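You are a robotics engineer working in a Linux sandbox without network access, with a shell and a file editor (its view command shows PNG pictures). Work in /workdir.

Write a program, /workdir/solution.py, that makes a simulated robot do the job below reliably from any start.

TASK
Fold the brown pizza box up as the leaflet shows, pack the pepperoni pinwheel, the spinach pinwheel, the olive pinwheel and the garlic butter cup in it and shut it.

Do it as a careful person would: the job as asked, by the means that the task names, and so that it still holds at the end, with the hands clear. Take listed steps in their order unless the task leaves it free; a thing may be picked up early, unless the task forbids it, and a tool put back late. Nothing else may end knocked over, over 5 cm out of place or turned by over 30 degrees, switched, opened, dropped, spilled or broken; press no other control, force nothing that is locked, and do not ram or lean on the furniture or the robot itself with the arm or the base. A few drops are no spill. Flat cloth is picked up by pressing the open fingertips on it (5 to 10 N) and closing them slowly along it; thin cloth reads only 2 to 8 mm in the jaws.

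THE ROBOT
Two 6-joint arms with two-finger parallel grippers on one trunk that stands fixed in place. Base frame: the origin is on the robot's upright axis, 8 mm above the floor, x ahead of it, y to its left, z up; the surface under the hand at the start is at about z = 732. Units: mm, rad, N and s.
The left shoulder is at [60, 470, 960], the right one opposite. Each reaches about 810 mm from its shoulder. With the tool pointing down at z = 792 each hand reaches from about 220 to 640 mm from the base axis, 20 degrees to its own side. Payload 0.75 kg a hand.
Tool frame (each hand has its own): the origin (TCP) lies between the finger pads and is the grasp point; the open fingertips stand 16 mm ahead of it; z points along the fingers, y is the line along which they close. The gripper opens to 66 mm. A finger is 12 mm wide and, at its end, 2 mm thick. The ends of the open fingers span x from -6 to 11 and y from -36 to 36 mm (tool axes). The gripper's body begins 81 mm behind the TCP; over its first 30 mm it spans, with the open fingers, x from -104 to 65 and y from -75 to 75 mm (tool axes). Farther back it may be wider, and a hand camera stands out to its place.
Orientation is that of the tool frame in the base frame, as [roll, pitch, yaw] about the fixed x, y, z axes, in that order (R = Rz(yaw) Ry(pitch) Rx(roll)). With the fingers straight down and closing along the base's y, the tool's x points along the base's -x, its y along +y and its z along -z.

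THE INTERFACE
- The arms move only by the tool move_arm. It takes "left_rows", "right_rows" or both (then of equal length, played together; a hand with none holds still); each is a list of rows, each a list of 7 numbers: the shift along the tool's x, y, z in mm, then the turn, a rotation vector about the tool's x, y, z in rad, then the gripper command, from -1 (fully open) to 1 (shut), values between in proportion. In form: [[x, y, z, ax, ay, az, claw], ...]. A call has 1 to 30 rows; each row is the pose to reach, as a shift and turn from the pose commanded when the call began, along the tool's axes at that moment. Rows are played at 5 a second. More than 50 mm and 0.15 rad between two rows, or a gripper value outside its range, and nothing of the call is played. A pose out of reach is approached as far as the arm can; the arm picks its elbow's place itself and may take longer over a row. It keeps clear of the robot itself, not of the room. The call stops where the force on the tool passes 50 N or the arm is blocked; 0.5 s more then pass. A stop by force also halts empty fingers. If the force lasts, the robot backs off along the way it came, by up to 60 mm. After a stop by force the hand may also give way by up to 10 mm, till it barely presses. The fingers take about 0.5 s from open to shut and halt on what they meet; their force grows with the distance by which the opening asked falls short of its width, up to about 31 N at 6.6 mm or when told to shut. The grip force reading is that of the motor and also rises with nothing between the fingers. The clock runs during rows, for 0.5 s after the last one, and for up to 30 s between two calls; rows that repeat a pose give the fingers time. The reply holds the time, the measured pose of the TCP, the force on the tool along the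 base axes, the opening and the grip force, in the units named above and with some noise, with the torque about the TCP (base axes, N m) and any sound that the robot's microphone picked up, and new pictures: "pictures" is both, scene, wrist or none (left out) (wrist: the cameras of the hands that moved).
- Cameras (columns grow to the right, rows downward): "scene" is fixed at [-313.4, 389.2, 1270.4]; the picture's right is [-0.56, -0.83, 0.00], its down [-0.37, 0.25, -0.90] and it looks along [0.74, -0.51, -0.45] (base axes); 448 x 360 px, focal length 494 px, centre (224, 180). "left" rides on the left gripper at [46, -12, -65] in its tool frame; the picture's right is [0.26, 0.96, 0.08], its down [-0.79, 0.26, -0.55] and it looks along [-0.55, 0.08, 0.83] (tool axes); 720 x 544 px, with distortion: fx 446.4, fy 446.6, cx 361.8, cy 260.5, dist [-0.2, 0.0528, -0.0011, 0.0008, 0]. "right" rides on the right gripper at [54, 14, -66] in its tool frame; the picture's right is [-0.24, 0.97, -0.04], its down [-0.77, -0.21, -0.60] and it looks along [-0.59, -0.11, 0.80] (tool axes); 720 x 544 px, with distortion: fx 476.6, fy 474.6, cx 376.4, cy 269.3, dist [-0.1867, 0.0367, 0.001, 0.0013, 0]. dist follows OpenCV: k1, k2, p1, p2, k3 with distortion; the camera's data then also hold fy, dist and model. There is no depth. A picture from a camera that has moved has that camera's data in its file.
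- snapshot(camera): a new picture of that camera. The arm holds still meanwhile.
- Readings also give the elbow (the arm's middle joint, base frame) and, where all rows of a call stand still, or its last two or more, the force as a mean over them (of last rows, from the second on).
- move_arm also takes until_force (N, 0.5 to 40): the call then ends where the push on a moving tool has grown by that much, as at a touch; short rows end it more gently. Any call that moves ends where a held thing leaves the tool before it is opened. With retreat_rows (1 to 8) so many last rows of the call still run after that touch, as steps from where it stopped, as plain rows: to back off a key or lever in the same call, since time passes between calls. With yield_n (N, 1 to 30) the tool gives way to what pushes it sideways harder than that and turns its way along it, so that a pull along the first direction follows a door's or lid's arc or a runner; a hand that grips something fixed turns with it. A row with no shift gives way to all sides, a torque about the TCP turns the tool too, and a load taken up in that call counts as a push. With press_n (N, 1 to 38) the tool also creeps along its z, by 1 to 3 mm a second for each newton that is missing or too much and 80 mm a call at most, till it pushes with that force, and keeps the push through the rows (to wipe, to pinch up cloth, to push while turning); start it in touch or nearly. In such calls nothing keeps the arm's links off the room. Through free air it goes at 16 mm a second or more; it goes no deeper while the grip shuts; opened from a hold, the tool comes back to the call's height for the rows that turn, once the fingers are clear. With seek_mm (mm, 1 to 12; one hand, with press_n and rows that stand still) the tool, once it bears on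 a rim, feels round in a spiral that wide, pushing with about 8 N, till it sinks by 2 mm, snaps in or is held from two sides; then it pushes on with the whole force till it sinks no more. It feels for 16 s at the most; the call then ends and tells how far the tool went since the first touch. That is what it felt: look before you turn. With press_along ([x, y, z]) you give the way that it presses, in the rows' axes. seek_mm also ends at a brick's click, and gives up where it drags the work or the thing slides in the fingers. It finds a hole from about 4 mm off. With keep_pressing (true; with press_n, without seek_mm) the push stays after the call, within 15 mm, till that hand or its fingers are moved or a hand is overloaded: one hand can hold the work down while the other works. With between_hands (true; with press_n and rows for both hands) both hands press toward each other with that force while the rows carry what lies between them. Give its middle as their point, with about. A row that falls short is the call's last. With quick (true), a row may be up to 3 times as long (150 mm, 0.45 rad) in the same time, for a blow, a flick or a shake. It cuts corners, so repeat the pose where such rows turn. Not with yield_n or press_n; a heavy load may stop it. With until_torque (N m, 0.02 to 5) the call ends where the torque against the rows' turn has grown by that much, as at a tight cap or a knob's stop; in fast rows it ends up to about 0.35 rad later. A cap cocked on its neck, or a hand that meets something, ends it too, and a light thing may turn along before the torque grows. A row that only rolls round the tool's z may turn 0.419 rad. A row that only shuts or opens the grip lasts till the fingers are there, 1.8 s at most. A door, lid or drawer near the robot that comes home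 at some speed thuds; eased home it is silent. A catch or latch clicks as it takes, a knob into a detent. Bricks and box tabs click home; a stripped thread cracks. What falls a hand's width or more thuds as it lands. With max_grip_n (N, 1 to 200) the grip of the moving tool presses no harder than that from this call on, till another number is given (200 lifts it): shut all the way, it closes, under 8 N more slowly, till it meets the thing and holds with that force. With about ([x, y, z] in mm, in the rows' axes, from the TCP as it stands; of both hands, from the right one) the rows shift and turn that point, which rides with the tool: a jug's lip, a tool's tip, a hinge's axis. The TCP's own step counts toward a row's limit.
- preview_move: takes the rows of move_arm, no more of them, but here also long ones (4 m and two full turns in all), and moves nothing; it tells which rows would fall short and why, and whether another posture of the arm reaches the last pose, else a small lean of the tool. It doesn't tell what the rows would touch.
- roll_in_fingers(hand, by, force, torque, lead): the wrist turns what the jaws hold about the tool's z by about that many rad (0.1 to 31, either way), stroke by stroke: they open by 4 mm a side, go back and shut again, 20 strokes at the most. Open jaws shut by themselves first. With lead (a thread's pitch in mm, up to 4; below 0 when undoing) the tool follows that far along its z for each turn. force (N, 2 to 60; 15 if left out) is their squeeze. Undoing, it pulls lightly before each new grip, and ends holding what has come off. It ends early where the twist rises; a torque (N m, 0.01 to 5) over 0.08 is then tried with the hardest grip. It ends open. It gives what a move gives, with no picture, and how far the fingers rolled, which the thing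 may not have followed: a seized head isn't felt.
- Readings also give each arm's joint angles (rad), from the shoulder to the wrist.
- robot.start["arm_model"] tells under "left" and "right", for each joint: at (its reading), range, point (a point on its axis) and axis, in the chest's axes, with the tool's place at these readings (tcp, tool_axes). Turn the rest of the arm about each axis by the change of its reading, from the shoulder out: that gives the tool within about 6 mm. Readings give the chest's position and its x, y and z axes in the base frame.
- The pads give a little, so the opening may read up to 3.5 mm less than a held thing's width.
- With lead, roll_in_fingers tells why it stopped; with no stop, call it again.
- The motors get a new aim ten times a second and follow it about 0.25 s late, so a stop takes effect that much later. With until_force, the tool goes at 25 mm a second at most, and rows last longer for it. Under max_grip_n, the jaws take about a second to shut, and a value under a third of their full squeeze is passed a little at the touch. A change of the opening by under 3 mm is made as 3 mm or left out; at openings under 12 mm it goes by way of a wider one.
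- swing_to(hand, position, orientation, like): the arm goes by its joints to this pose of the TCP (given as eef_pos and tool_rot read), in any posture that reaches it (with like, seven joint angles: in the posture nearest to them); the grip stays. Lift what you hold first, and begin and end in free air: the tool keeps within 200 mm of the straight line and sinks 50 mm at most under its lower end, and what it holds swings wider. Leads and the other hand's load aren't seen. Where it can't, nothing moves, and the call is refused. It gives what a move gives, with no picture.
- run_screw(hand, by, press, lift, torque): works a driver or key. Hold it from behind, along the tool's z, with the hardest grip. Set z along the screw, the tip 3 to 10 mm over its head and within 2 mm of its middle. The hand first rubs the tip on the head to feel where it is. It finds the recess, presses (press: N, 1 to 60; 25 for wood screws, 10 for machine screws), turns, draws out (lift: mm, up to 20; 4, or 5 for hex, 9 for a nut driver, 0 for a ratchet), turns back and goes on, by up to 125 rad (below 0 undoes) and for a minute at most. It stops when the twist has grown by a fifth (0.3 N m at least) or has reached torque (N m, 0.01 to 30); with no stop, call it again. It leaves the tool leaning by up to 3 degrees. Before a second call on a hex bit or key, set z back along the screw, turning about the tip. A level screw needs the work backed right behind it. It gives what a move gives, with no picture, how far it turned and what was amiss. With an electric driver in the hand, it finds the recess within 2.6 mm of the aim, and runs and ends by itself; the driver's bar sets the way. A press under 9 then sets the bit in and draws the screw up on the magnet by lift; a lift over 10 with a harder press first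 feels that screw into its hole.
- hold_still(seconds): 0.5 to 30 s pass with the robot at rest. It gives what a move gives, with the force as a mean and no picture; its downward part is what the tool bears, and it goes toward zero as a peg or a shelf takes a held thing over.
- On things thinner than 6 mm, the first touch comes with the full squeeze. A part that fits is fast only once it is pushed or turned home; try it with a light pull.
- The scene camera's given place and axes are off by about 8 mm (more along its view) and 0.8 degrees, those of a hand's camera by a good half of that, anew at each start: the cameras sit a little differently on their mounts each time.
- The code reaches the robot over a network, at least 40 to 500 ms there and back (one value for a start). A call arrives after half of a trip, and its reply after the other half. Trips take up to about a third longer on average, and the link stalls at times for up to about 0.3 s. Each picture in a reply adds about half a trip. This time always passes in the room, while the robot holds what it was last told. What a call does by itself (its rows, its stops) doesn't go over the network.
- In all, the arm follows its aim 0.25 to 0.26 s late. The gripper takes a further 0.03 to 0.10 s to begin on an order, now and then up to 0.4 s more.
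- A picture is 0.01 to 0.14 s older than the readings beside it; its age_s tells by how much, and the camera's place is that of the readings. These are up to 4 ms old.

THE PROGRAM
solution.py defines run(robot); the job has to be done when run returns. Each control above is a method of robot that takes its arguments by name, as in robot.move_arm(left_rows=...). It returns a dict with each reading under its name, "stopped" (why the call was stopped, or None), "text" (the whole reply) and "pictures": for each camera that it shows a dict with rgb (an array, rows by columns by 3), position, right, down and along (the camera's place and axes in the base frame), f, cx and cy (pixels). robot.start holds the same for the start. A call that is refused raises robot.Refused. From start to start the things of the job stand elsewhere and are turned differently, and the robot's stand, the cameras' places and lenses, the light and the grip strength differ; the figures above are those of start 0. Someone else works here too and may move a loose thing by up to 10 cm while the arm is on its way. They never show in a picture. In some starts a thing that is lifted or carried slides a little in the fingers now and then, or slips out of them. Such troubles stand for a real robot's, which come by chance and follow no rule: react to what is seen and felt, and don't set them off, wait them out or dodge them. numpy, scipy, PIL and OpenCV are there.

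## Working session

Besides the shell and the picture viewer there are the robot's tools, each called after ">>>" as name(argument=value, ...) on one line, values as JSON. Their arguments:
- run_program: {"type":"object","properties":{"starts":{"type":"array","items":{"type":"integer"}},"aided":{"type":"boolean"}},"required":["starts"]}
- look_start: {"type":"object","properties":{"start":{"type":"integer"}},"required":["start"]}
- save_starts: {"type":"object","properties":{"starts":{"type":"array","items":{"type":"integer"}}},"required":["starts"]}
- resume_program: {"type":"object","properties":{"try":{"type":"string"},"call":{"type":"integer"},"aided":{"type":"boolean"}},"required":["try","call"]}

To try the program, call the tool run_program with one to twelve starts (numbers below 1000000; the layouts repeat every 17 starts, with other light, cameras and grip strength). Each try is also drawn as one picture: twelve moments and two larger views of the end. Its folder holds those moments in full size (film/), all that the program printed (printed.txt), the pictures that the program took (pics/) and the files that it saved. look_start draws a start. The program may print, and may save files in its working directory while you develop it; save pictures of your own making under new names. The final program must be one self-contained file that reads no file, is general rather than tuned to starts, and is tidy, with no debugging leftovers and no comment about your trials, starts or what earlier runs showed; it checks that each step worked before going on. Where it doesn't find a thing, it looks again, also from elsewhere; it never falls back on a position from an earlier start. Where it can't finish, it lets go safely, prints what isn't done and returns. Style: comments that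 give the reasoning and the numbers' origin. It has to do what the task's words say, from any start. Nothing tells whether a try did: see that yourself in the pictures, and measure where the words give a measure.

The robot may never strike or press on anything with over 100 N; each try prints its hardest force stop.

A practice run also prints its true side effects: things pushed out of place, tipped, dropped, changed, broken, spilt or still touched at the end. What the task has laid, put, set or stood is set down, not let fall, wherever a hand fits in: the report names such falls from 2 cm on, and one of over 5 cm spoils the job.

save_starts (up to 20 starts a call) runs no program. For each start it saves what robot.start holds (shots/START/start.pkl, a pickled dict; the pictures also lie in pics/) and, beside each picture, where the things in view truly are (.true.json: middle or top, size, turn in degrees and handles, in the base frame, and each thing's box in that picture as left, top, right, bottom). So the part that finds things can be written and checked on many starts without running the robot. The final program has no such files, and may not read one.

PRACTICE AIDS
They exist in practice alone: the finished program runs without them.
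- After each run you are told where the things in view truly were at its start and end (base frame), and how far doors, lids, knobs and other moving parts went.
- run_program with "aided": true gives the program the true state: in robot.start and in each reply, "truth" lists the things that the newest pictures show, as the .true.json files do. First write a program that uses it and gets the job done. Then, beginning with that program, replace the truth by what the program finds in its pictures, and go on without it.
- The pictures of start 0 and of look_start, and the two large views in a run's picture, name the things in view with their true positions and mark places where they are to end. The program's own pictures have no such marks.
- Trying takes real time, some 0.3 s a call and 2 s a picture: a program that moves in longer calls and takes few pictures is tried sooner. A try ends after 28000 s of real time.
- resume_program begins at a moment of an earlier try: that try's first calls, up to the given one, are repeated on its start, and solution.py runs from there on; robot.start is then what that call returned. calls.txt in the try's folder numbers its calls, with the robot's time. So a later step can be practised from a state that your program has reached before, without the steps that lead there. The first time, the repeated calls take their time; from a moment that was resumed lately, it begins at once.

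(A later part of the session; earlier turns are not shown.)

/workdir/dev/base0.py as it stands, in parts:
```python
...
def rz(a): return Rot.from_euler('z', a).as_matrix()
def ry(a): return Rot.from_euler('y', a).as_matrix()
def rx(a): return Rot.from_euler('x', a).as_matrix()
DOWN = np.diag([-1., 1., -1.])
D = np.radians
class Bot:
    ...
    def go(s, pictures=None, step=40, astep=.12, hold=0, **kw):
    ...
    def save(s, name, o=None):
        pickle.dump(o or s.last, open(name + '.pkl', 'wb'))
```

>>> run_program(starts=[0], aided=true)

```text
start 0: the program ran to its end; ended at 17 s after 7 calls; force stops 0; side effects: none; picture: runs/003_start0/film.png
truly, at the start (base frame, mm): brown pizza box middle [339.0, -142.0, 733.0], turned 172.0 degrees; pepperoni pinwheel middle [563.0, 156.0, 742.0], turned 90.0 degrees; brown pizza box inside top [338.0, -144.0, 735.0], turned 172.0 degrees; garlic butter cup middle [390.0, 123.0, 743.0], turned -80.0 degrees; brown pizza box left side middle [455.0, -158.0, 733.0], turned to 0.0 degrees (shut 90.0, open 0.0); brown pizza box left front ear middle [472.0, -37.0, 733.0], turned to -0.0 degrees (shut 90.0, open 0.0); brown pizza box front wall middle [356.0, -21.0, 733.0], turned to -0.0 degrees (shut 90.0, open 0.0); brown pizza box wall top middle [360.0, 8.0, 733.0], turned to -0.0 degrees (shut 90.0, open 0.0); brown pizza box inner wall middle [364.0, 36.0, 733.0], turned to 0.0 degrees (shut 90.0, open 0.0); brown pizza box left back ear middle [437.0, -279.0, 733.0], turned to 0.0 degrees (shut 90.0, open 0.0); brown pizza box back wall middle [321.0, -263.0, 733.0], turned to -0.0 degrees (shut 90.0, open 0.0); pizza box leaflet middle [743.0, -100.0, 864.0], turned -84.0 degrees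; brown pizza box lid middle [305.0, -379.0, 733.0], turned to 0.0 degrees (shut 90.0, open 0.0); brown pizza box left lid wing middle [411.0, -397.0, 733.0], turned to 0.0 degrees (shut 90.0, open 0.0)
truly, at the end (base frame, mm): brown pizza box middle [339.0, -142.0, 733.0], turned 172.0 degrees; pepperoni pinwheel middle [563.0, 156.0, 742.0], turned 90.0 degrees; brown pizza box inside top [338.0, -144.0, 735.0], turned 172.0 degrees; olive pinwheel middle [236.0, 105.0, 742.0], turned 31.0 degrees; garlic butter cup middle [390.0, 123.0, 743.0], turned -80.0 degrees; brown pizza box front wall middle [356.0, -21.0, 733.0], turned to -0.0 degrees (shut 90.0, open 0.0); brown pizza box wall top middle [360.0, 8.0, 733.0], turned to -0.0 degrees (shut 90.0, open 0.0); brown pizza box right side middle [223.0, -125.0, 733.0], turned to 0.0 degrees (shut 90.0, open 0.0); brown pizza box left side middle [455.0, -158.0, 733.0], turned to 0.0 degrees (shut 90.0, open 0.0); brown pizza box inner wall middle [364.0, 36.0, 733.0], turned to 0.0 degrees (shut 90.0, open 0.0); brown pizza box right front ear middle [240.0, -4.0, 733.0], turned to -0.0 degrees (shut 90.0, open 0.0); brown pizza box left front ear middle [472.0, -37.0, 733.0], turned to -0.0 degrees (shut 90.0, open 0.0); brown pizza box back wall middle [321.0, -263.0, 733.0], turned to -0.0 degrees (shut 90.0, open 0.0); brown pizza box right back ear middle [206.0, -246.0, 733.0], turned to 0.0 degrees (shut 90.0, open 0.0); brown pizza box left back ear middle [437.0, -279.0, 733.0], turned to 0.0 degrees (shut 90.0, open 0.0); brown pizza box lid middle [305.0, -379.0, 733.0], turned to 0.0 degrees (shut 90.0, open 0.0)
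truly, parts that move: brown pizza box left side turns from 90 (shut) to 0 (open) degrees: 0 at the start, 0 to 0 on the way, 0 at the end; brown pizza box left front ear turns from 90 (shut) to 0 (open) degrees: -0 at the start, -0 to -0 on the way, -0 at the end; brown pizza box front wall turns from 90 (shut) to 0 (open) degrees: -0 at the start, -0 to -0 on the way, -0 at the end; brown pizza box wall top turns from 90 (shut) to 0 (open) degrees: -0 at the start, -0 to -0 on the way, -0 at the end; brown pizza box inner wall turns from 90 (shut) to 0 (open) degrees: 0 at the start, 0 to 0 on the way, 0 at the end; brown pizza box left back ear turns from 90 (shut) to 0 (open) degrees: 0 at the start, 0 to 0 on the way, 0 at the end; brown pizza box back wall turns from 90 (shut) to 0 (open) degrees: -0 at the start, -0 to -0 on the way, -0 at the end; brown pizza box lid turns from 90 (shut) to 0 (open) degrees: 0 at the start, 0 to 0 on the way, 0 at the end
e': [52.0, 52.0, 20.0], 'yaw': 31.0, 'tilt': 0, 'foot_top_z': [732.0, 751.0]}, {'name': 'garlic butter cup', 'centre': [390.0, 123.0, 743.0], 'size': [56.0, 56.0, 23.0], 'yaw': -80.0, 'tilt': 0, 'foot_top_z': [732.0, 754.0]}, {'name': 'brown pizza box front wall', 'centre': [356.0, -21.0, 733.0], 'moves': 'turns', 'axis': [0.99, -0.14, 0.0], 'pivot': [352.0, -46.0, 733.0], 'now': -0.0, 'shut_open': [90.0, 0.0]}, {'name': 'brown pizza box wall top', 'centre': [360.0, 8.0, 733.0], 'moves': 'turns', 'axis': [0.99, -0.14, 0.0], 'pivot': [359.0, 4.0, 733.0], 'now': -0.0, 'shut_open': [90.0, 0.0]}, {'name': 'brown pizza box right side', 'centre': [223.0, -125.0, 733.0], 'moves': 'turns', 'axis': [0.14, 0.99, 0.0], 'pivot': [248.0, -129.0, 733.0], 'now': 0.0, 'shut_open': [90.0, 0.0]}, {'name': 'brown pizza box left side',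 'centre': [455.0, -158.0, 733.0], 'moves': 'turns', 'axis': [-0.14, -0.99, 0.0], 'pivot': [429.0, -155.0, 733.0], 'now': 0.0, 'shut_open': [90.0, 0.0]}, {'name': 'brown pizza box inner wall', 'centre': [364.0, 36.0, 733.0], 'handles': [[366.0, 53.0, 733.0]], 'moves': 'turns', 'axis': [0.99, -0.14, 0.0], 'pivot': [360.0, 11.0, 733.0], 'now': 0.0, 'shut_open': [90.0, 0.0]}, {'name': 'brown pizza box right front ear', 'centre': [240.0, -4.0, 733.0], 'handles': [[247.0, 18.0, 733.0]], 'moves': 'turns', 'axis': [0.99, -0.14, 0.0], 'pivot': [235.0, -33.0, 733.0], 'now': -0.0, 'shut_open': [90.0, 0.0]}, {'name': 'brown pizza box left front ear', 'centre': [472.0, -37.0, 733.0], 'handles': [[465.0, -13.0, 733.0]], 'moves': 'turns', 'axis': [0.99, -0.14, 0.0], 'pivot': [468.0, -66.0, 733.0], 'now': -0.0, 'shut_open': [90.0, 0.0]}, {'name': 'brown pizza box back wall', 'centre': [321.0, -263.0, 733.0], 'moves': 'turns', 'axis': [-0.99, 0.14, 0.0], 'pivot': [325.0, -238.0, 733.0], 'now': -0.0, 'shut_open': [90.0, 0.0]}, {'name': 'brown pizza box right back ear', 'centre': [206.0, -246.0, 733.0], 'handles': [[207.0, -268.0, 733.0]], 'moves': 'turns', 'axis': [-0.99, 0.14, 0.0], 'pivot': [209.0, -218.0, 733.0], 'now': 0.0, 'shut_open': [90.0, 0.0]}, {'name': 'brown pizza box left back ear', 'centre': [437.0, -279.0, 733.0], 'handles': [[424.0, -299.0, 733.0]], 'moves': 'turns', 'axis': [-0.99, 0.14, 0.0], 'pivot': [442.0, -251.0, 733.0], 'now': 0.0, 'shut_open': [90.0, 0.0]}, {'name': 'brown pizza box lid', 'centre': [305.0, -379.0, 733.0], 'moves': 'turns', 'axis': [-0.99, 0.14, 0.0], 'pivot': [318.0, -288.0, 733.0], 'now': 0.0, 'shut_open': [90.0, 0.0]}]
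```

```bash
cd /workdir && ls -R runs/003_start0; cat runs/003_start0/calls.txt | cut -c1-300; head -c 2500 runs/003_start0/printed.txt; python3 -c "
import pickle,cv2,numpy as np
im=[pickle.load(open(f'runs/003_start0/v{k}.pkl','rb'))['pictures']['right']['rgb'][::-1,::-1,::-1] for k in range(6)]
cv2.imwrite('v/a.png',cv2.resize(im[0],None,fx=2,fy=2,interpolation=cv2.INTER_CUBIC))
cv2.imwrite('v/b.png',np.vstack([np.hstack(im[1:3]),np.hstack(im[3:5])]))
"
```

```text
runs/003_start0:
calls.txt
film
film.png
pics
printed.txt
solution.py
v0.pkl
v1.pkl
v2.pkl
v3.pkl
v4.pkl
v5.pkl

runs/003_start0/film:
00_0s.png
01_3s.png
02_3s.png
03_5s.png
04_7s.png
05_7s.png
06_11s.png
07_11s.png
08_13s.png
09_16s.png
10_16s.png
11_17s.png

runs/003_start0/pics:
000_left.json
000_left.png
000_right.json
000_right.png
000_scene.json
000_scene.png
002_right.json
002_right.png
002_scene.json
002_scene.png
003_right.json
003_right.png
003_scene.json
003_scene.png
004_right.json
004_right.png
004_scene.json
004_scene.png
005_right.json
005_right.png
005_scene.json
005_scene.png
006_right.json
006_right.png
006_scene.json
006_scene.png
007_right.json
007_right.png
007_scene.json
007_scene.png
1 1.3 s move_arm
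2 3.4 s move_arm
3 4.9 s move_arm
4 7.4 s move_arm
5 10.8 s move_arm
6 13.5 s move_arm
7 16.4 s move_arm
['Refused', 'start']
[480, -80, 1000] clock: 3.4
left_eef_pos: [351.1, 328.7, 996.9]
left_tool_rot: [3.138, -0.01, 3.141]
left_force: [5.9, -4.0, 1.4]
left_mean force: [5.85, -2.86, 1.37]
left_wrist_torque: [0.12, 0.1, 0.03]
left_finger_gap: 66.0
left_grasp_force: 0.1
left_joint angles: [0.452, -0.086, 0.0, 1.883, 0.002, 1.356, 0.45]
left_elbow: [90.2, 455.3, 1263.9]
right_eef_pos: [478.4, -81.8, 1004.9]
right_tool_rot: [-3.142, 0.485, 3.141]
right_force: [-6.1, -7.1, -1.1]
right_mean force: [-5.25, -6.68, -1.79]
right_wrist_torque: [-0.09, 0.12, -0.03]
right_finger_gap: 66.0
right_grasp_force: 0.0
right_joint angles: [0.873, 0.545, 0.0, 1.038, -0.386, 1.255, 0.937]
right_elbow: [193.1, -312.1, 1186.0]
right joints allow a turn about the tool's z of: [2.094, -4.014]
chest position: [0.1, -0.2, 960.0]
chest axes: [[1.0, 0.0, 0.0], [0.0, 1.0, 0.0], [0.0, 0.0, 1.0]]
[560, 10, 1000] clock: 4.9
left_eef_pos: [351.1, 328.8, 996.9]
left_tool_rot: [3.138, -0.01, 3.141]
left_force: [6.1, -3.3, 1.7]
left_wrist_torque: [0.12, 0.14, -0.01]
left_finger_gap: 66.0
left_grasp_force: 0.0
left_joint angles: [0.452, -0.086, 0.0, 1.883, 0.002, 1.356, 0.45]
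left_elbow: [90.2, 455.3, 1263.9]
right_eef_pos: [517.0, -37.7, 1003.4]
right_tool_rot: [3.14, 0.491, 3.142]
right_force: [-2.9, -3.6, -1.4]
right_wrist_torque: [0.08, -0.11, 0.0]
right_finger_gap: 66.0
right_grasp_force: 0.1
right_joint angles: [0.873, 0.963, 0.0, 0.276, -0.368, 1.569, 0.808]
right_elbow: [239.9, -255.1, 1081.9]
right hand out of reach, approached as far as the arm can: row 2 (row 2: the arm is stretched; short by 4.0 mm and 0.0 rad)
right joints allow a turn about the tool's z of: [2.269, -3.84]
chest position: [0.1, -0.2, 960.0]
chest axes: [[1.0, 0.0, 0.0], [0.0, 1.0, 0.0], [0.0, 0.0, 1.0]]
[560, -170, 1000] clock: 7.4
left_eef_pos: [351.1, 328.7, 996.9]
left_tool_rot: [3.138, -0.01, 3.141]
left_force: [4.6, -3.4, 2.0]
left_mean force: [5.63, -3.22, 1.7]
left_wrist_torque: [0.12, 0.11, -0.01]
left_finger_gap: 66.0
left_grasp_force: 0.0
left_joint angles: [0.452, -0.086, 0.0, 1.883, 0.002, 1.356, 0.45]
left_elbow: [90.2, 455.3, 1263.9]
right_eef_pos: [517.7, -216.3, 988.9]
right_tool_rot: [-3.131, 0.466, -3.136]
right_force: [7.0, 4.7, 0.9]
right_mean force: [6.45, 4.96, 0.8]
right_wrist_torque: [-0.13, 0.07, -0.07]
right_finger_gap: 66.0
right_grasp_force: 0.0
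right_joint angles: [0.607, 0.332, 0.0, 1.431, -0.314, 1.018, 0.721]
right_elbow: [186.0, -382.1, 1223.9]
right joints allow a turn about the too
```

View /workdir/v/a.png

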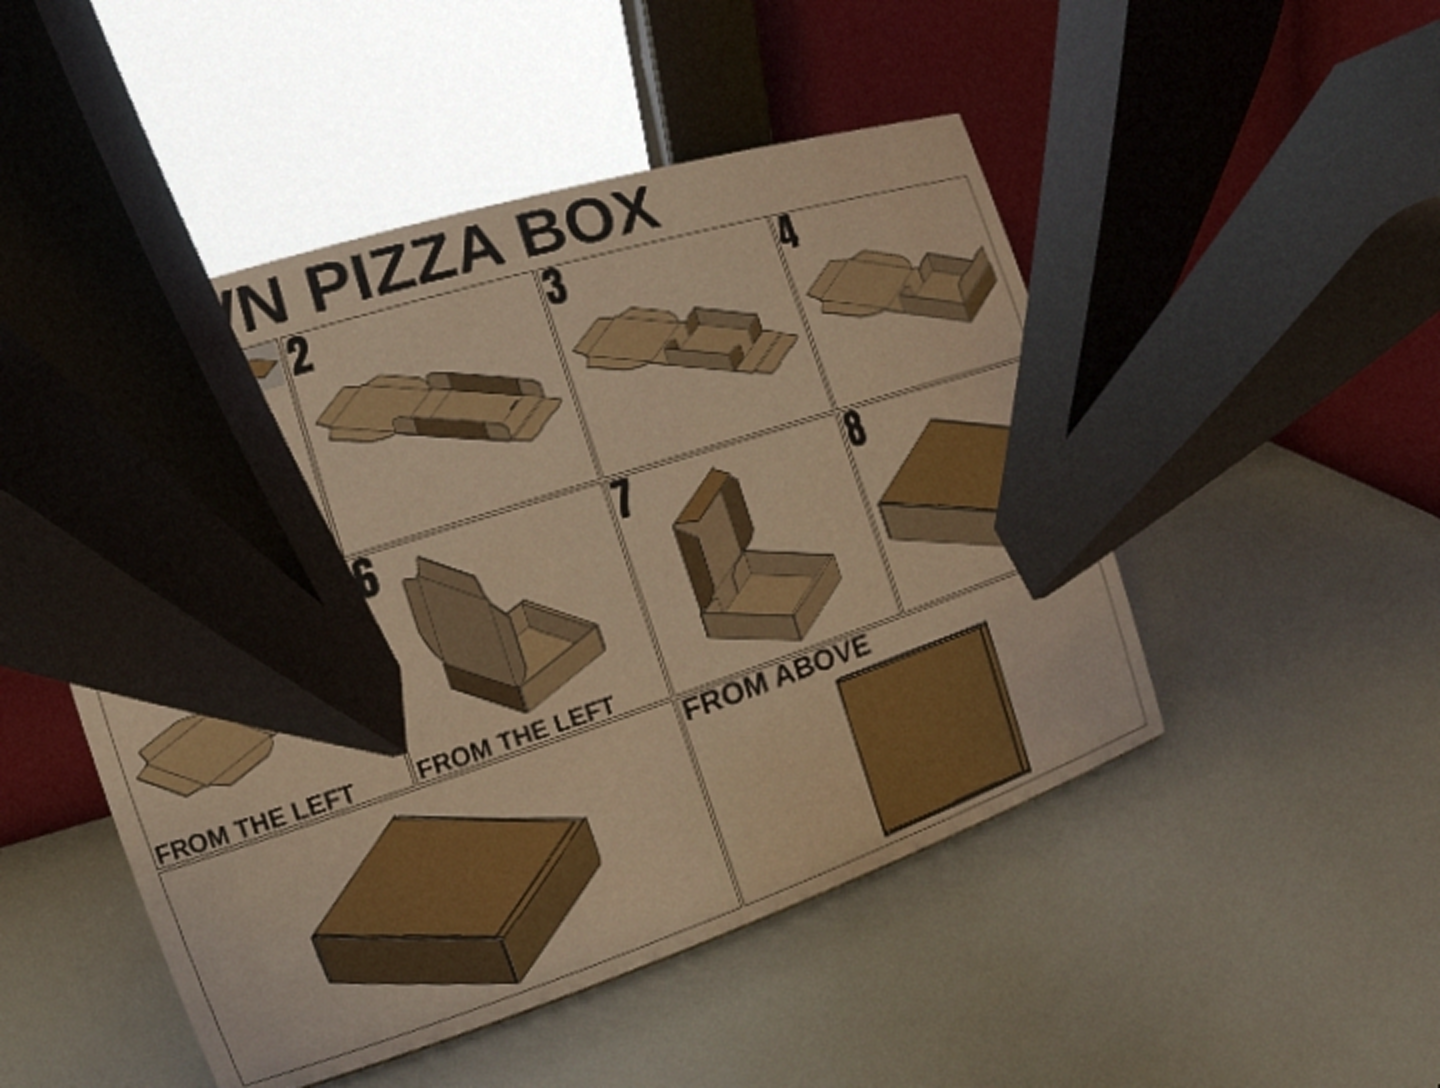

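View /workdir/v/b.png

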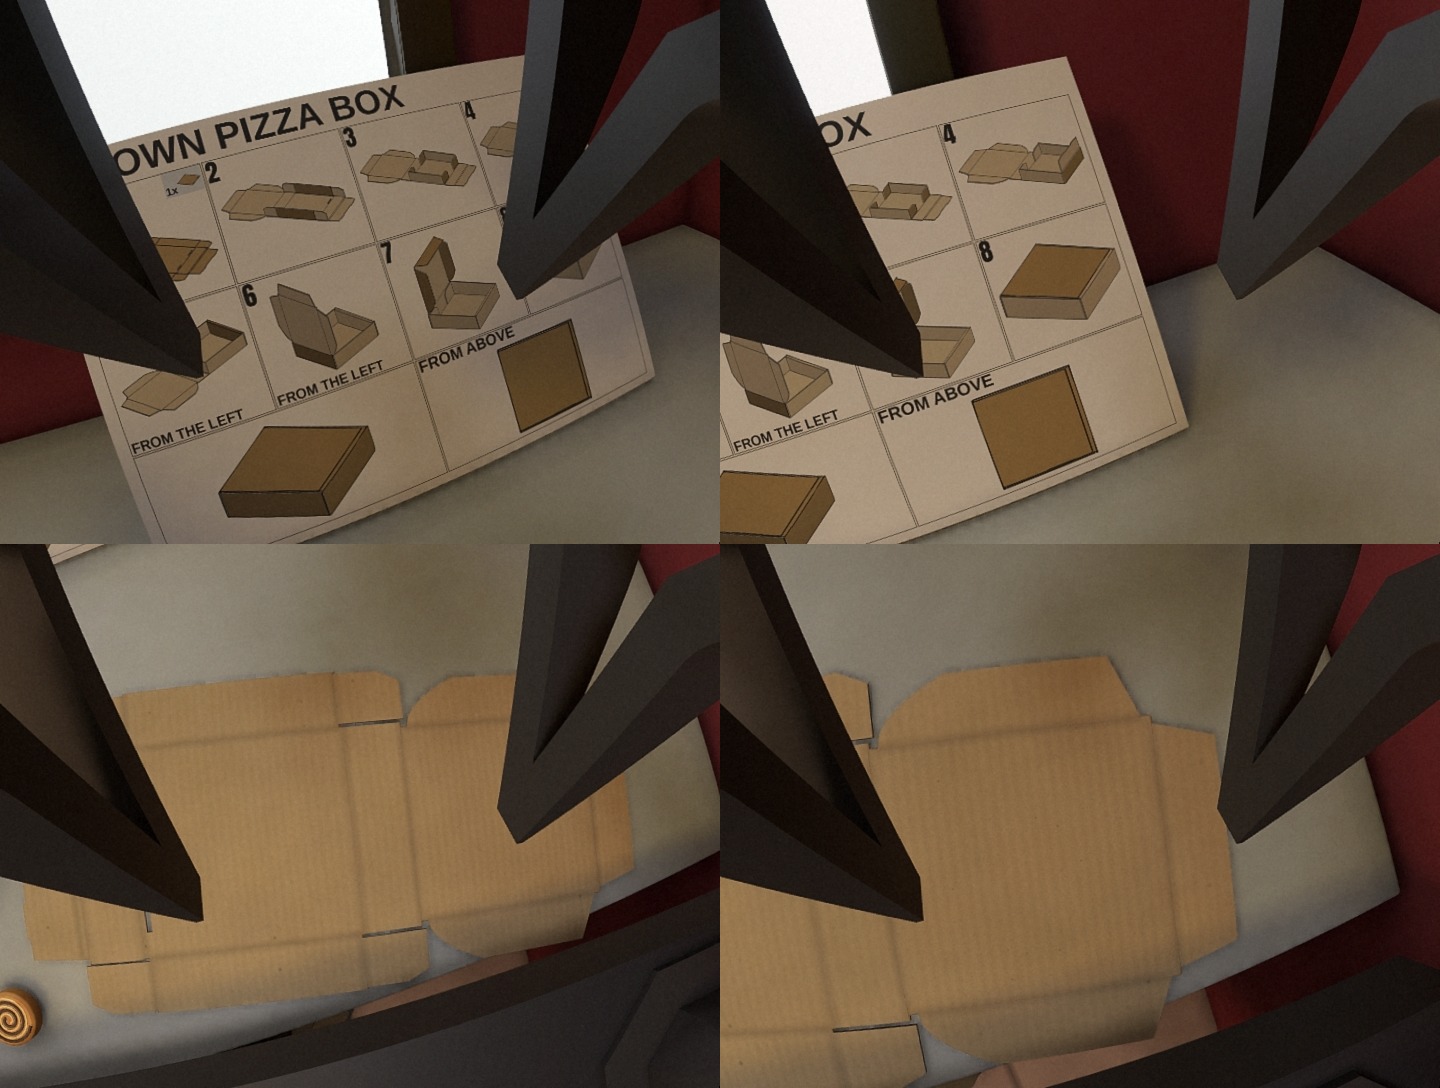

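```bash
cd /workdir
cat > dev/kin.py <<'E'
class Kin:
    """Forward and inverse kinematics from arm_model."""
    IDX = [0, 1, 3, 4, 5, 6]
    def __init__(s, m, chest):
        i = s.IDX
        s.at = np.array(m['at'])[i]; s.rng = np.array(m['range'])[i]
        s.pt = np.array(m['point'])[i] + chest
        s.ax = np.array(m['axis'])[i]; s.ax /= np.linalg.norm(s.ax, axis=1)[:, None]
        s.tcp = np.array(m['tcp']) + chest
        s.R0 = Rot.from_matrix(np.array(m['tool_axes']).T).as_matrix()
    def fk(s, q, full=False):
        Rs = Rot.from_rotvec(s.ax * (np.asarray(q) - s.at)[:, None]).as_matrix()
        R = np.eye(3); t = np.zeros(3); P = []; A = []
        for k in range(6):
            P.append(R @ s.pt[k] + t); A.append(R @ s.ax[k])
            t = t + R @ (s.pt[k] - Rs[k] @ s.pt[k]); R = R @ Rs[k]
        p = R @ s.tcp + t; R = R @ s.R0
        return (p, R, np.array(P), np.array(A)) if full else (p, R)
    def jac(s, q):
        p, R, P, A = s.fk(q, True)
        return p, R, np.vstack([np.cross(A, p - P).T, A.T])
    def ik(s, p, R, q):
        q = np.array(q, float); W = np.array([1, 1, 1, 200, 200, 200.])
        for _ in range(60):
            p1, R1, J = s.jac(q)
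            e = np.r_[p - p1, Rot.from_matrix(R @ R1.T).as_rotvec()] * W
            if np.linalg.norm(e) < .05: break
            J = J * W[:, None]
            d = np.linalg.solve(J.T @ J + 30 * np.eye(6), J.T @ e)
            q = np.clip(q + d / max(1, np.abs(d).max() / .3), s.rng[:, 0], s.rng[:, 1])
        return q, np.linalg.norm(e)
E
cat > dev/e2.py <<'E'
def run(robot):
    b = Bot(robot)
    rng=np.random.default_rng(1)
    T={t['name']:t for t in robot.start['truth']}
    c=np.array(T['brown pizza box']['centre'])
    k=0
    for h,o_,sg in (('right','left',-1),('left','right',1)):
        K=Kin(robot.start['arm_model'][h],np.array([0,0,960.]))
        b.go(**{o_:([330, -sg*450, 1000], DOWN)})
        n=0
        while n<16:
            tgt=c+[rng.uniform(-40,40),rng.uniform(-150,100) if h=='right' else rng.uniform(0,100),0]
            az=np.arctan2(tgt[1]-sg*470,tgt[0]-60)
            R=rz(az)@ry(-D(rng.uniform(-25,45)))@rx(D(rng.uniform(-25,25)))@rz(rng.uniform(-2.8,2.8))@DOWN
            al=R@np.array([-.57,0,.82])
            if al[2]>-.6: continue
            p=tgt-al*rng.uniform(220,340)-R@np.array([50,0,-65])
            if p[2]<c[2]+70 or p[0]<220 or p[0]>500: continue
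            q,e=K.ik(p,R,K.at)
            if e>.1 or q[2]<.4 or abs(q[5])>2.7 or q[4]<.3: continue
            qc=np.array(b.last[h+'_joint angles'])[K.IDX]
            for f in (.33,.66):
                pm,Rm=K.fk(qc+(q-qc)*f); pm[2]=max(pm[2],c[2]+90)
                b.go(**{h:(pm,Rm)})
            o=b.go(**{h:(p,R,[-1,1,-1,0][n%4])},pictures='wrist',hold=3)
            b.save(f'{h}{n}',dict(o,cmd=(p,R))); n+=1
        qc=np.array(b.last[h+'_joint angles'])[K.IDX]
        for f in (.33,.66,1): b.go(**{h:K.fk(qc+(K.at-qc)*f)})
    # look at each other's gripper
    b.go(left=([330,120,930],rz(D(-90))@ry(D(-50))@DOWN,-1))
    for n,(a,g) in enumerate([(0,-1),(90,-1),(90,1),(45,1)]):
        b.go(right=([330,-100,880],rz(D(a))@DOWN,g),hold=3)
        b.save(f'g{n}',robot.snapshot(camera='left'))
E
cat dev/base0.py dev/kin.py dev/e2.py > solution.py
```

```text
(no output)
```

>>> run_program(starts=[10], aided=true)

```text
start 10: the program ran to its end; ended at 237 s after 113 calls; force stops 0; side effects: none; picture: runs/004_start10/film.png
truly, at the start (base frame, mm): brown pizza box middle [384.0, -146.0, 743.0], turned -177.0 degrees; pepperoni pinwheel middle [394.0, 124.0, 751.0], turned -59.0 degrees; brown pizza box inside top [384.0, -148.0, 744.0], turned -177.0 degrees; spinach pinwheel middle [289.0, 244.0, 751.0], turned -138.0 degrees; olive pinwheel middle [523.0, 200.0, 751.0], turned 175.0 degrees; garlic butter cup middle [566.0, 50.0, 752.0], turned 0.0 degrees; brown pizza box right side middle [267.0, -152.0, 743.0], turned to 0.0 degrees (shut 90.0, open 0.0); brown pizza box front wall middle [378.0, -24.0, 743.0], turned to -0.0 degrees (shut 90.0, open 0.0); brown pizza box right front ear middle [261.0, -30.0, 743.0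], turned to -0.0 degrees (shut 90.0, open 0.0); brown pizza box wall top middle [377.0, 5.0, 743.0], turned to -0.0 degrees (shut 90.0, open 0.0); brown pizza box back wall middle [390.0, -269.0, 743.0], turned to -0.0 degrees (shut 90.0, open 0.0); brown pizza box right back ear middle [273.0, -274.0, 743.0], turned to 0.0 degrees (shut 90.0, open 0.0); brown pizza box inner wall middle [376.0, 33.0, 743.0], turned to 0.0 degrees (shut 90.0, open 0.0); brown pizza box left side middle [501.0, -141.0, 743.0], turned to 0.0 degrees (shut 90.0, open 0.0); brown pizza box left front ear middle [495.0, -19.0, 743.0], turned to -0.0 degrees (shut 90.0, open 0.0); brown pizza box left back ear middle [507.0, -263.0, 743.0], turned to 0.0 degrees (shut 90.0, open 0.0)
truly, at the end (base frame, mm): brown pizza box middle [384.0, -146.0, 743.0], turned -177.0 degrees; pepperoni pinwheel middle [394.0, 124.0, 751.0], turned -59.0 degrees; brown pizza box inside top [384.0, -148.0, 744.0], turned -177.0 degrees; spinach pinwheel middle [289.0, 244.0, 751.0], turned -138.0 degrees; olive pinwheel middle [523.0, 200.0, 751.0], turned 175.0 degrees; garlic butter cup middle [566.0, 50.0, 752.0], turned 0.0 degrees; brown pizza box front wall middle [378.0, -24.0, 743.0], turned to -0.0 degrees (shut 90.0, open 0.0); brown pizza box right side middle [267.0, -152.0, 743.0], turned to 0.0 degrees (shut 90.0, open 0.0); brown pizza box right front ear middle [261.0, -30.0, 743.0], turned to -0.0 degrees (shut 90.0, open 0.0); brown pizza box wall top middle [377.0, 5.0, 743.0], turned to -0.0 degrees (shut 90.0, open 0.0); brown pizza box inner wall middle [376.0, 33.0, 743.0], turned to 0.0 degrees (shut 90.0, open 0.0); brown pizza box left side middle [501.0, -141.0, 743.0], turned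 to 0.0 degrees (shut 90.0, open 0.0); brown pizza box left front ear middle [495.0, -19.0, 743.0], turned to -0.0 degrees (shut 90.0, open 0.0); brown pizza box back wall middle [390.0, -269.0, 743.0], turned to -0.0 degrees (shut 90.0, open 0.0); brown pizza box right back ear middle [273.0, -274.0, 743.0], turned to 0.0 degrees (shut 90.0, open 0.0); brown pizza box left back ear middle [507.0, -263.0, 743.0], turned to 0.0 degrees (shut 90.0, open 0.0)
truly, parts that move: brown pizza box right side turns from 90 (shut) to 0 (open) degrees: 0 at the start, 0 to 0 on the way, 0 at the end; brown pizza box front wall turns from 90 (shut) to 0 (open) degrees: -0 at the start, -0 to -0 on the way, -0 at the end; brown pizza box right front ear turns from 90 (shut) to 0 (open) degrees: -0 at the start, -0 to -0 on the way, -0 at the end; brown pizza box wall top turns from 90 (shut) to 0 (open) degrees: -0 at the start, -0 to -0 on the way, -0 at the end; brown pizza box back wall turns from 90 (shut) to 0 (open) degrees: -0 at the start, -0 to -0 on the way, -0 at the end; brown pizza box right back ear turns from 90 (shut) to 0 (open) degrees: 0 at the start, 0 to 0 on the way, 0 at the end; brown pizza box inner wall turns from 90 (shut) to 0 (open) degrees: 0 at the start, 0 to 0 on the way, 0 at the end; brown pizza box left side turns from 90 (shut) to 0 (open) degrees: 0 at the start, 0 to 0 on the way, 0 at the end
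```

```bash
cd /workdir; ls runs
```

```text
002_start1
003_start0
004_start10
```

```bash
cd /workdir && python3 -c "
import pickle,cv2,numpy as np
def L(n,h):
    o=pickle.load(open(f'runs/004_start10/{n}.pkl','rb'))
    return o['pictures'][h]['rgb'][::-1,::-1,::-1]
print(pickle.load(open(f'runs/004_start10/g0.pkl','rb')).keys())
im=[L(f'g{k}','left') for k in range(4)]
cv2.imwrite('v/a.png',np.vstack([np.hstack(im[:2]),np.hstack(im[2:])]))
im=[cv2.resize(L(f'{h}{k}',h),(240,181),interpolation=cv2.INTER_AREA) for h in ('right','left') for k in range(15)]
cv2.imwrite('v/b.png',np.vstack([np.hstack(im[k*6:k*6+6]) for k in range(5)]))
"
```

```text
dict_keys(['stopped', 'text', 'taken', 'truth', 'pictures'])
```

View /workdir/v/a.png

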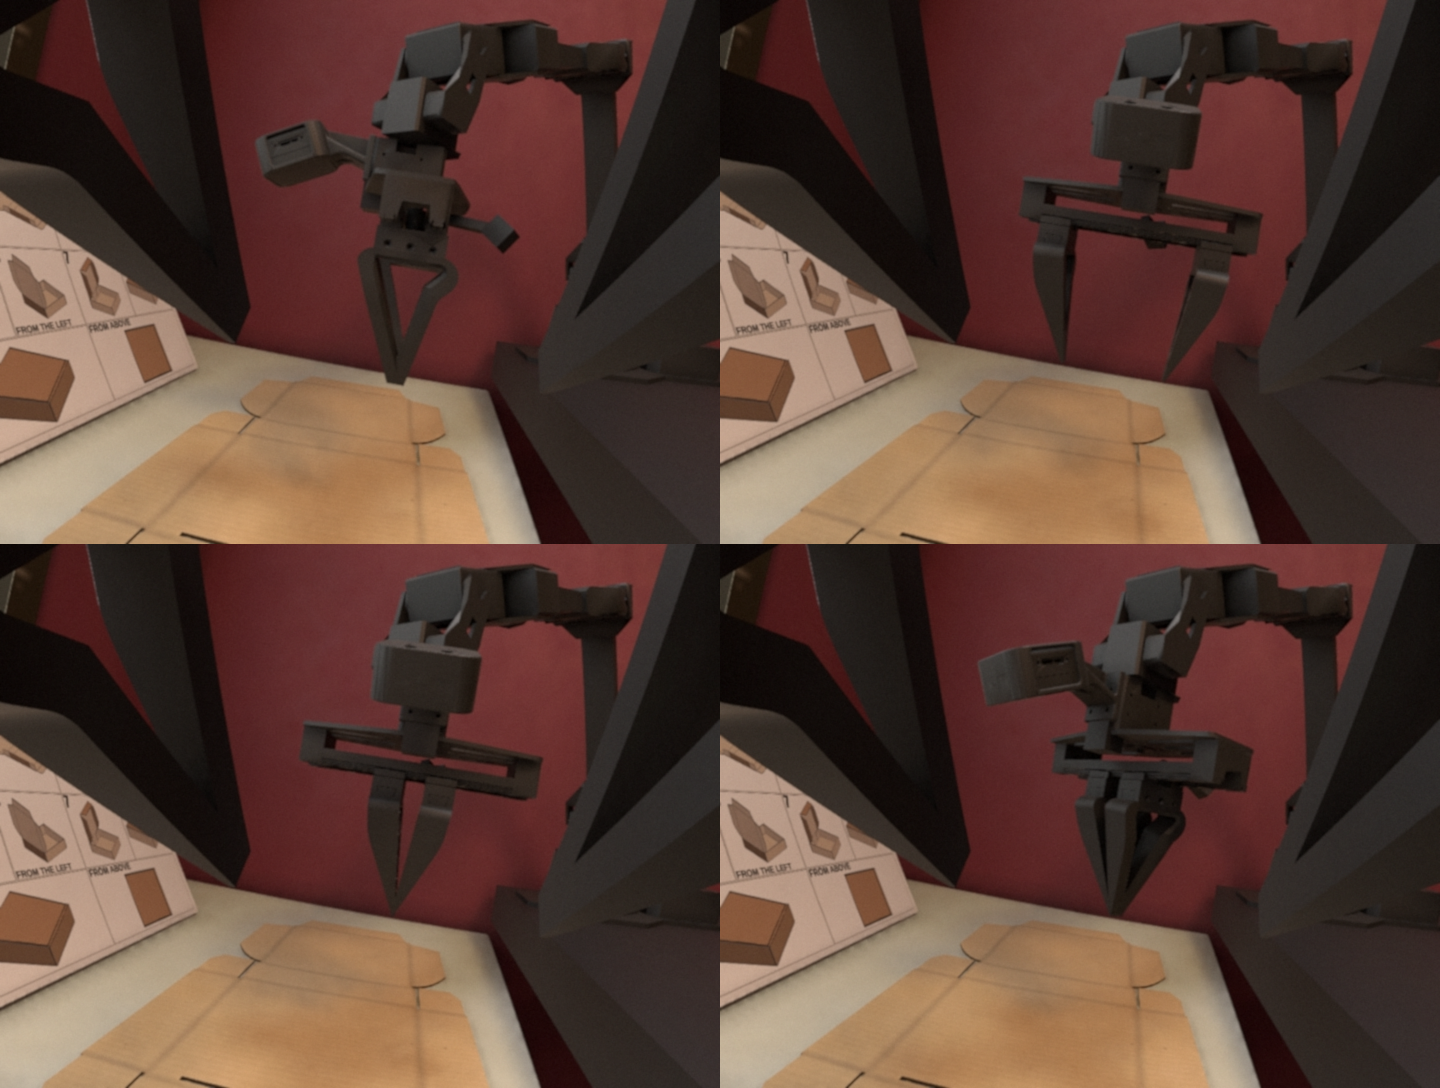

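View /workdir/v/b.png

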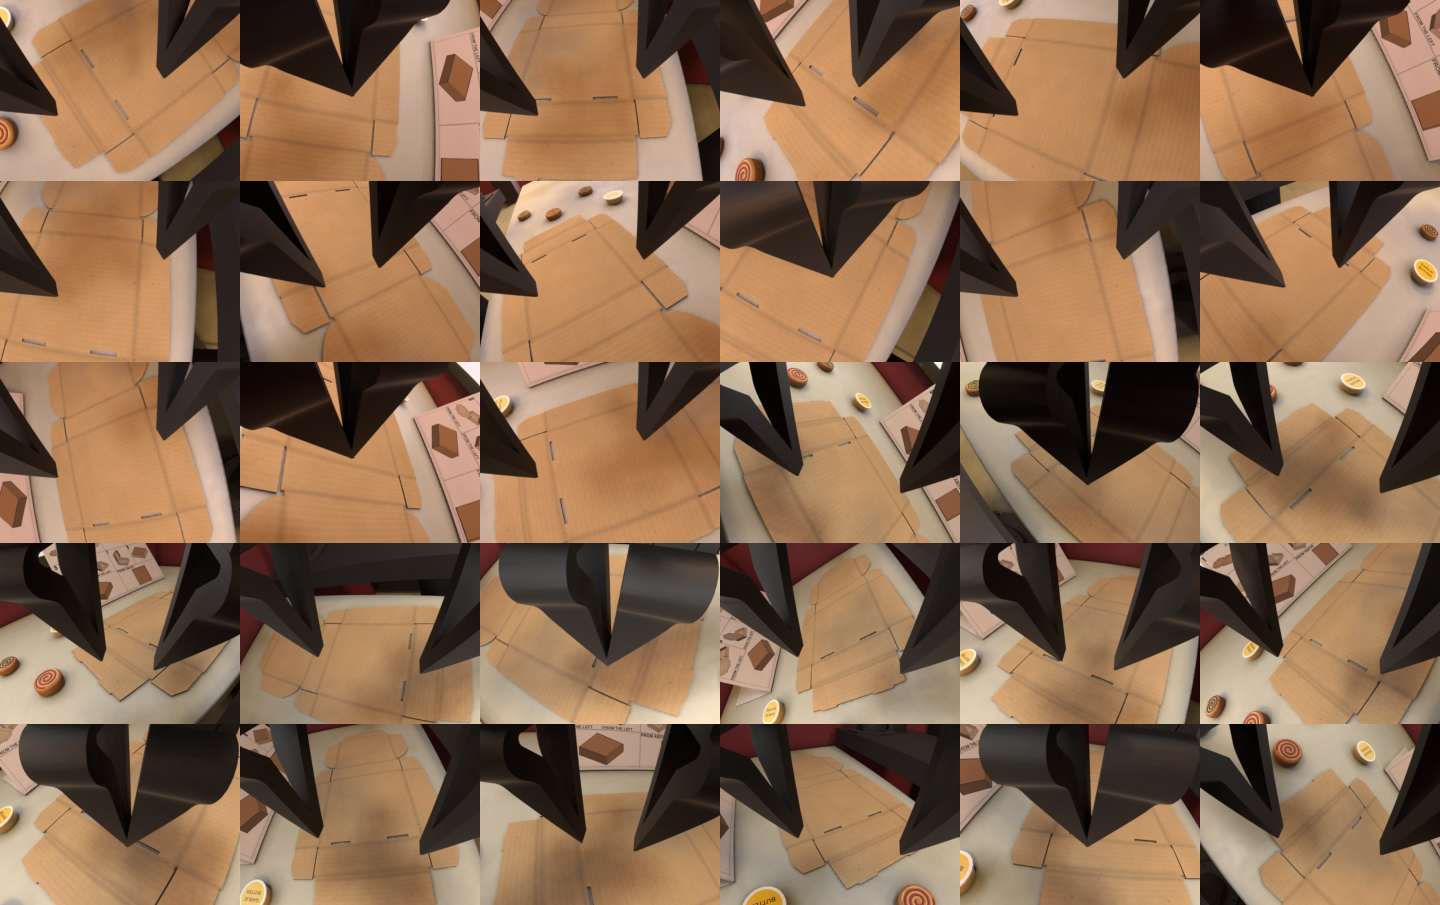

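```bash
cd /workdir && cat > dev/cam0.py <<'E'
exec(open('/workdir/dev/base0.py').read()); exec(open('/workdir/dev/kin.py').read())
def load(f): return pickle.load(open(f,'rb'))
def KD(p): return np.array([[p['f'],0,p['cx']],[0,p.get('fy',p['f']),p['cy']],[0,0,1]]), np.array(p.get('dist',np.zeros(5)),float)
def campose(p): return np.array(p['position'],float), Rot.from_matrix(np.c_[p['right'],p['down'],p['along']]).as_matrix()
def proj(p,X,pose=None):
    c,R=pose or campose(p); Y=(X-c)@R; K,d=KD(p)
    x=Y[...,0]/Y[...,2]; y=Y[...,1]/Y[...,2]; r2=x*x+y*y; g=1+d[0]*r2+d[1]*r2*r2
    xd=x*g+2*d[2]*x*y+d[3]*(r2+2*x*x); yd=y*g+d[2]*(r2+2*y*y)+2*d[3]*x*y
    uv=np.stack([K[0,0]*xd+K[0,2],K[1,1]*yd+K[1,2]],-1); uv[(Y[...,2]<5)|(r2>2.2)]=-1000
    return uv
E
cat > dev/r1.py <<'E'
exec(open('dev/cam0.py').read())
out=[]
for k in (5,3,4):
    p=load(f'runs/003_start0/v{k}.pkl')['pictures']['right']
    S=2; v,u=np.meshgrid(240-np.arange(660*S)/S,170-np.arange(340*S)/S)
    X=np.stack([u,v,0*u],-1)@rz(D(-8)).T+[339,-142,735]
    uv=proj(p,X).astype(np.float32)
    im=cv2.remap(p['rgb'][...,::-1],uv,None,cv2.INTER_CUBIC); im=cv2.convertScaleAbs(im,alpha=1.5)
    for vv in (96.9,147.3,154.4,-97,-147.5,-331.5):
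        for uu in (-91,91): cv2.drawMarker(im,(int((240-vv)*S),int((170-uu)*S)),(255,0,0),0,8)
    out.append(im)
cv2.imwrite('v/a.png',np.vstack(out[::2]))
E
python3 dev/r1.py
```

```text
(no output)
```

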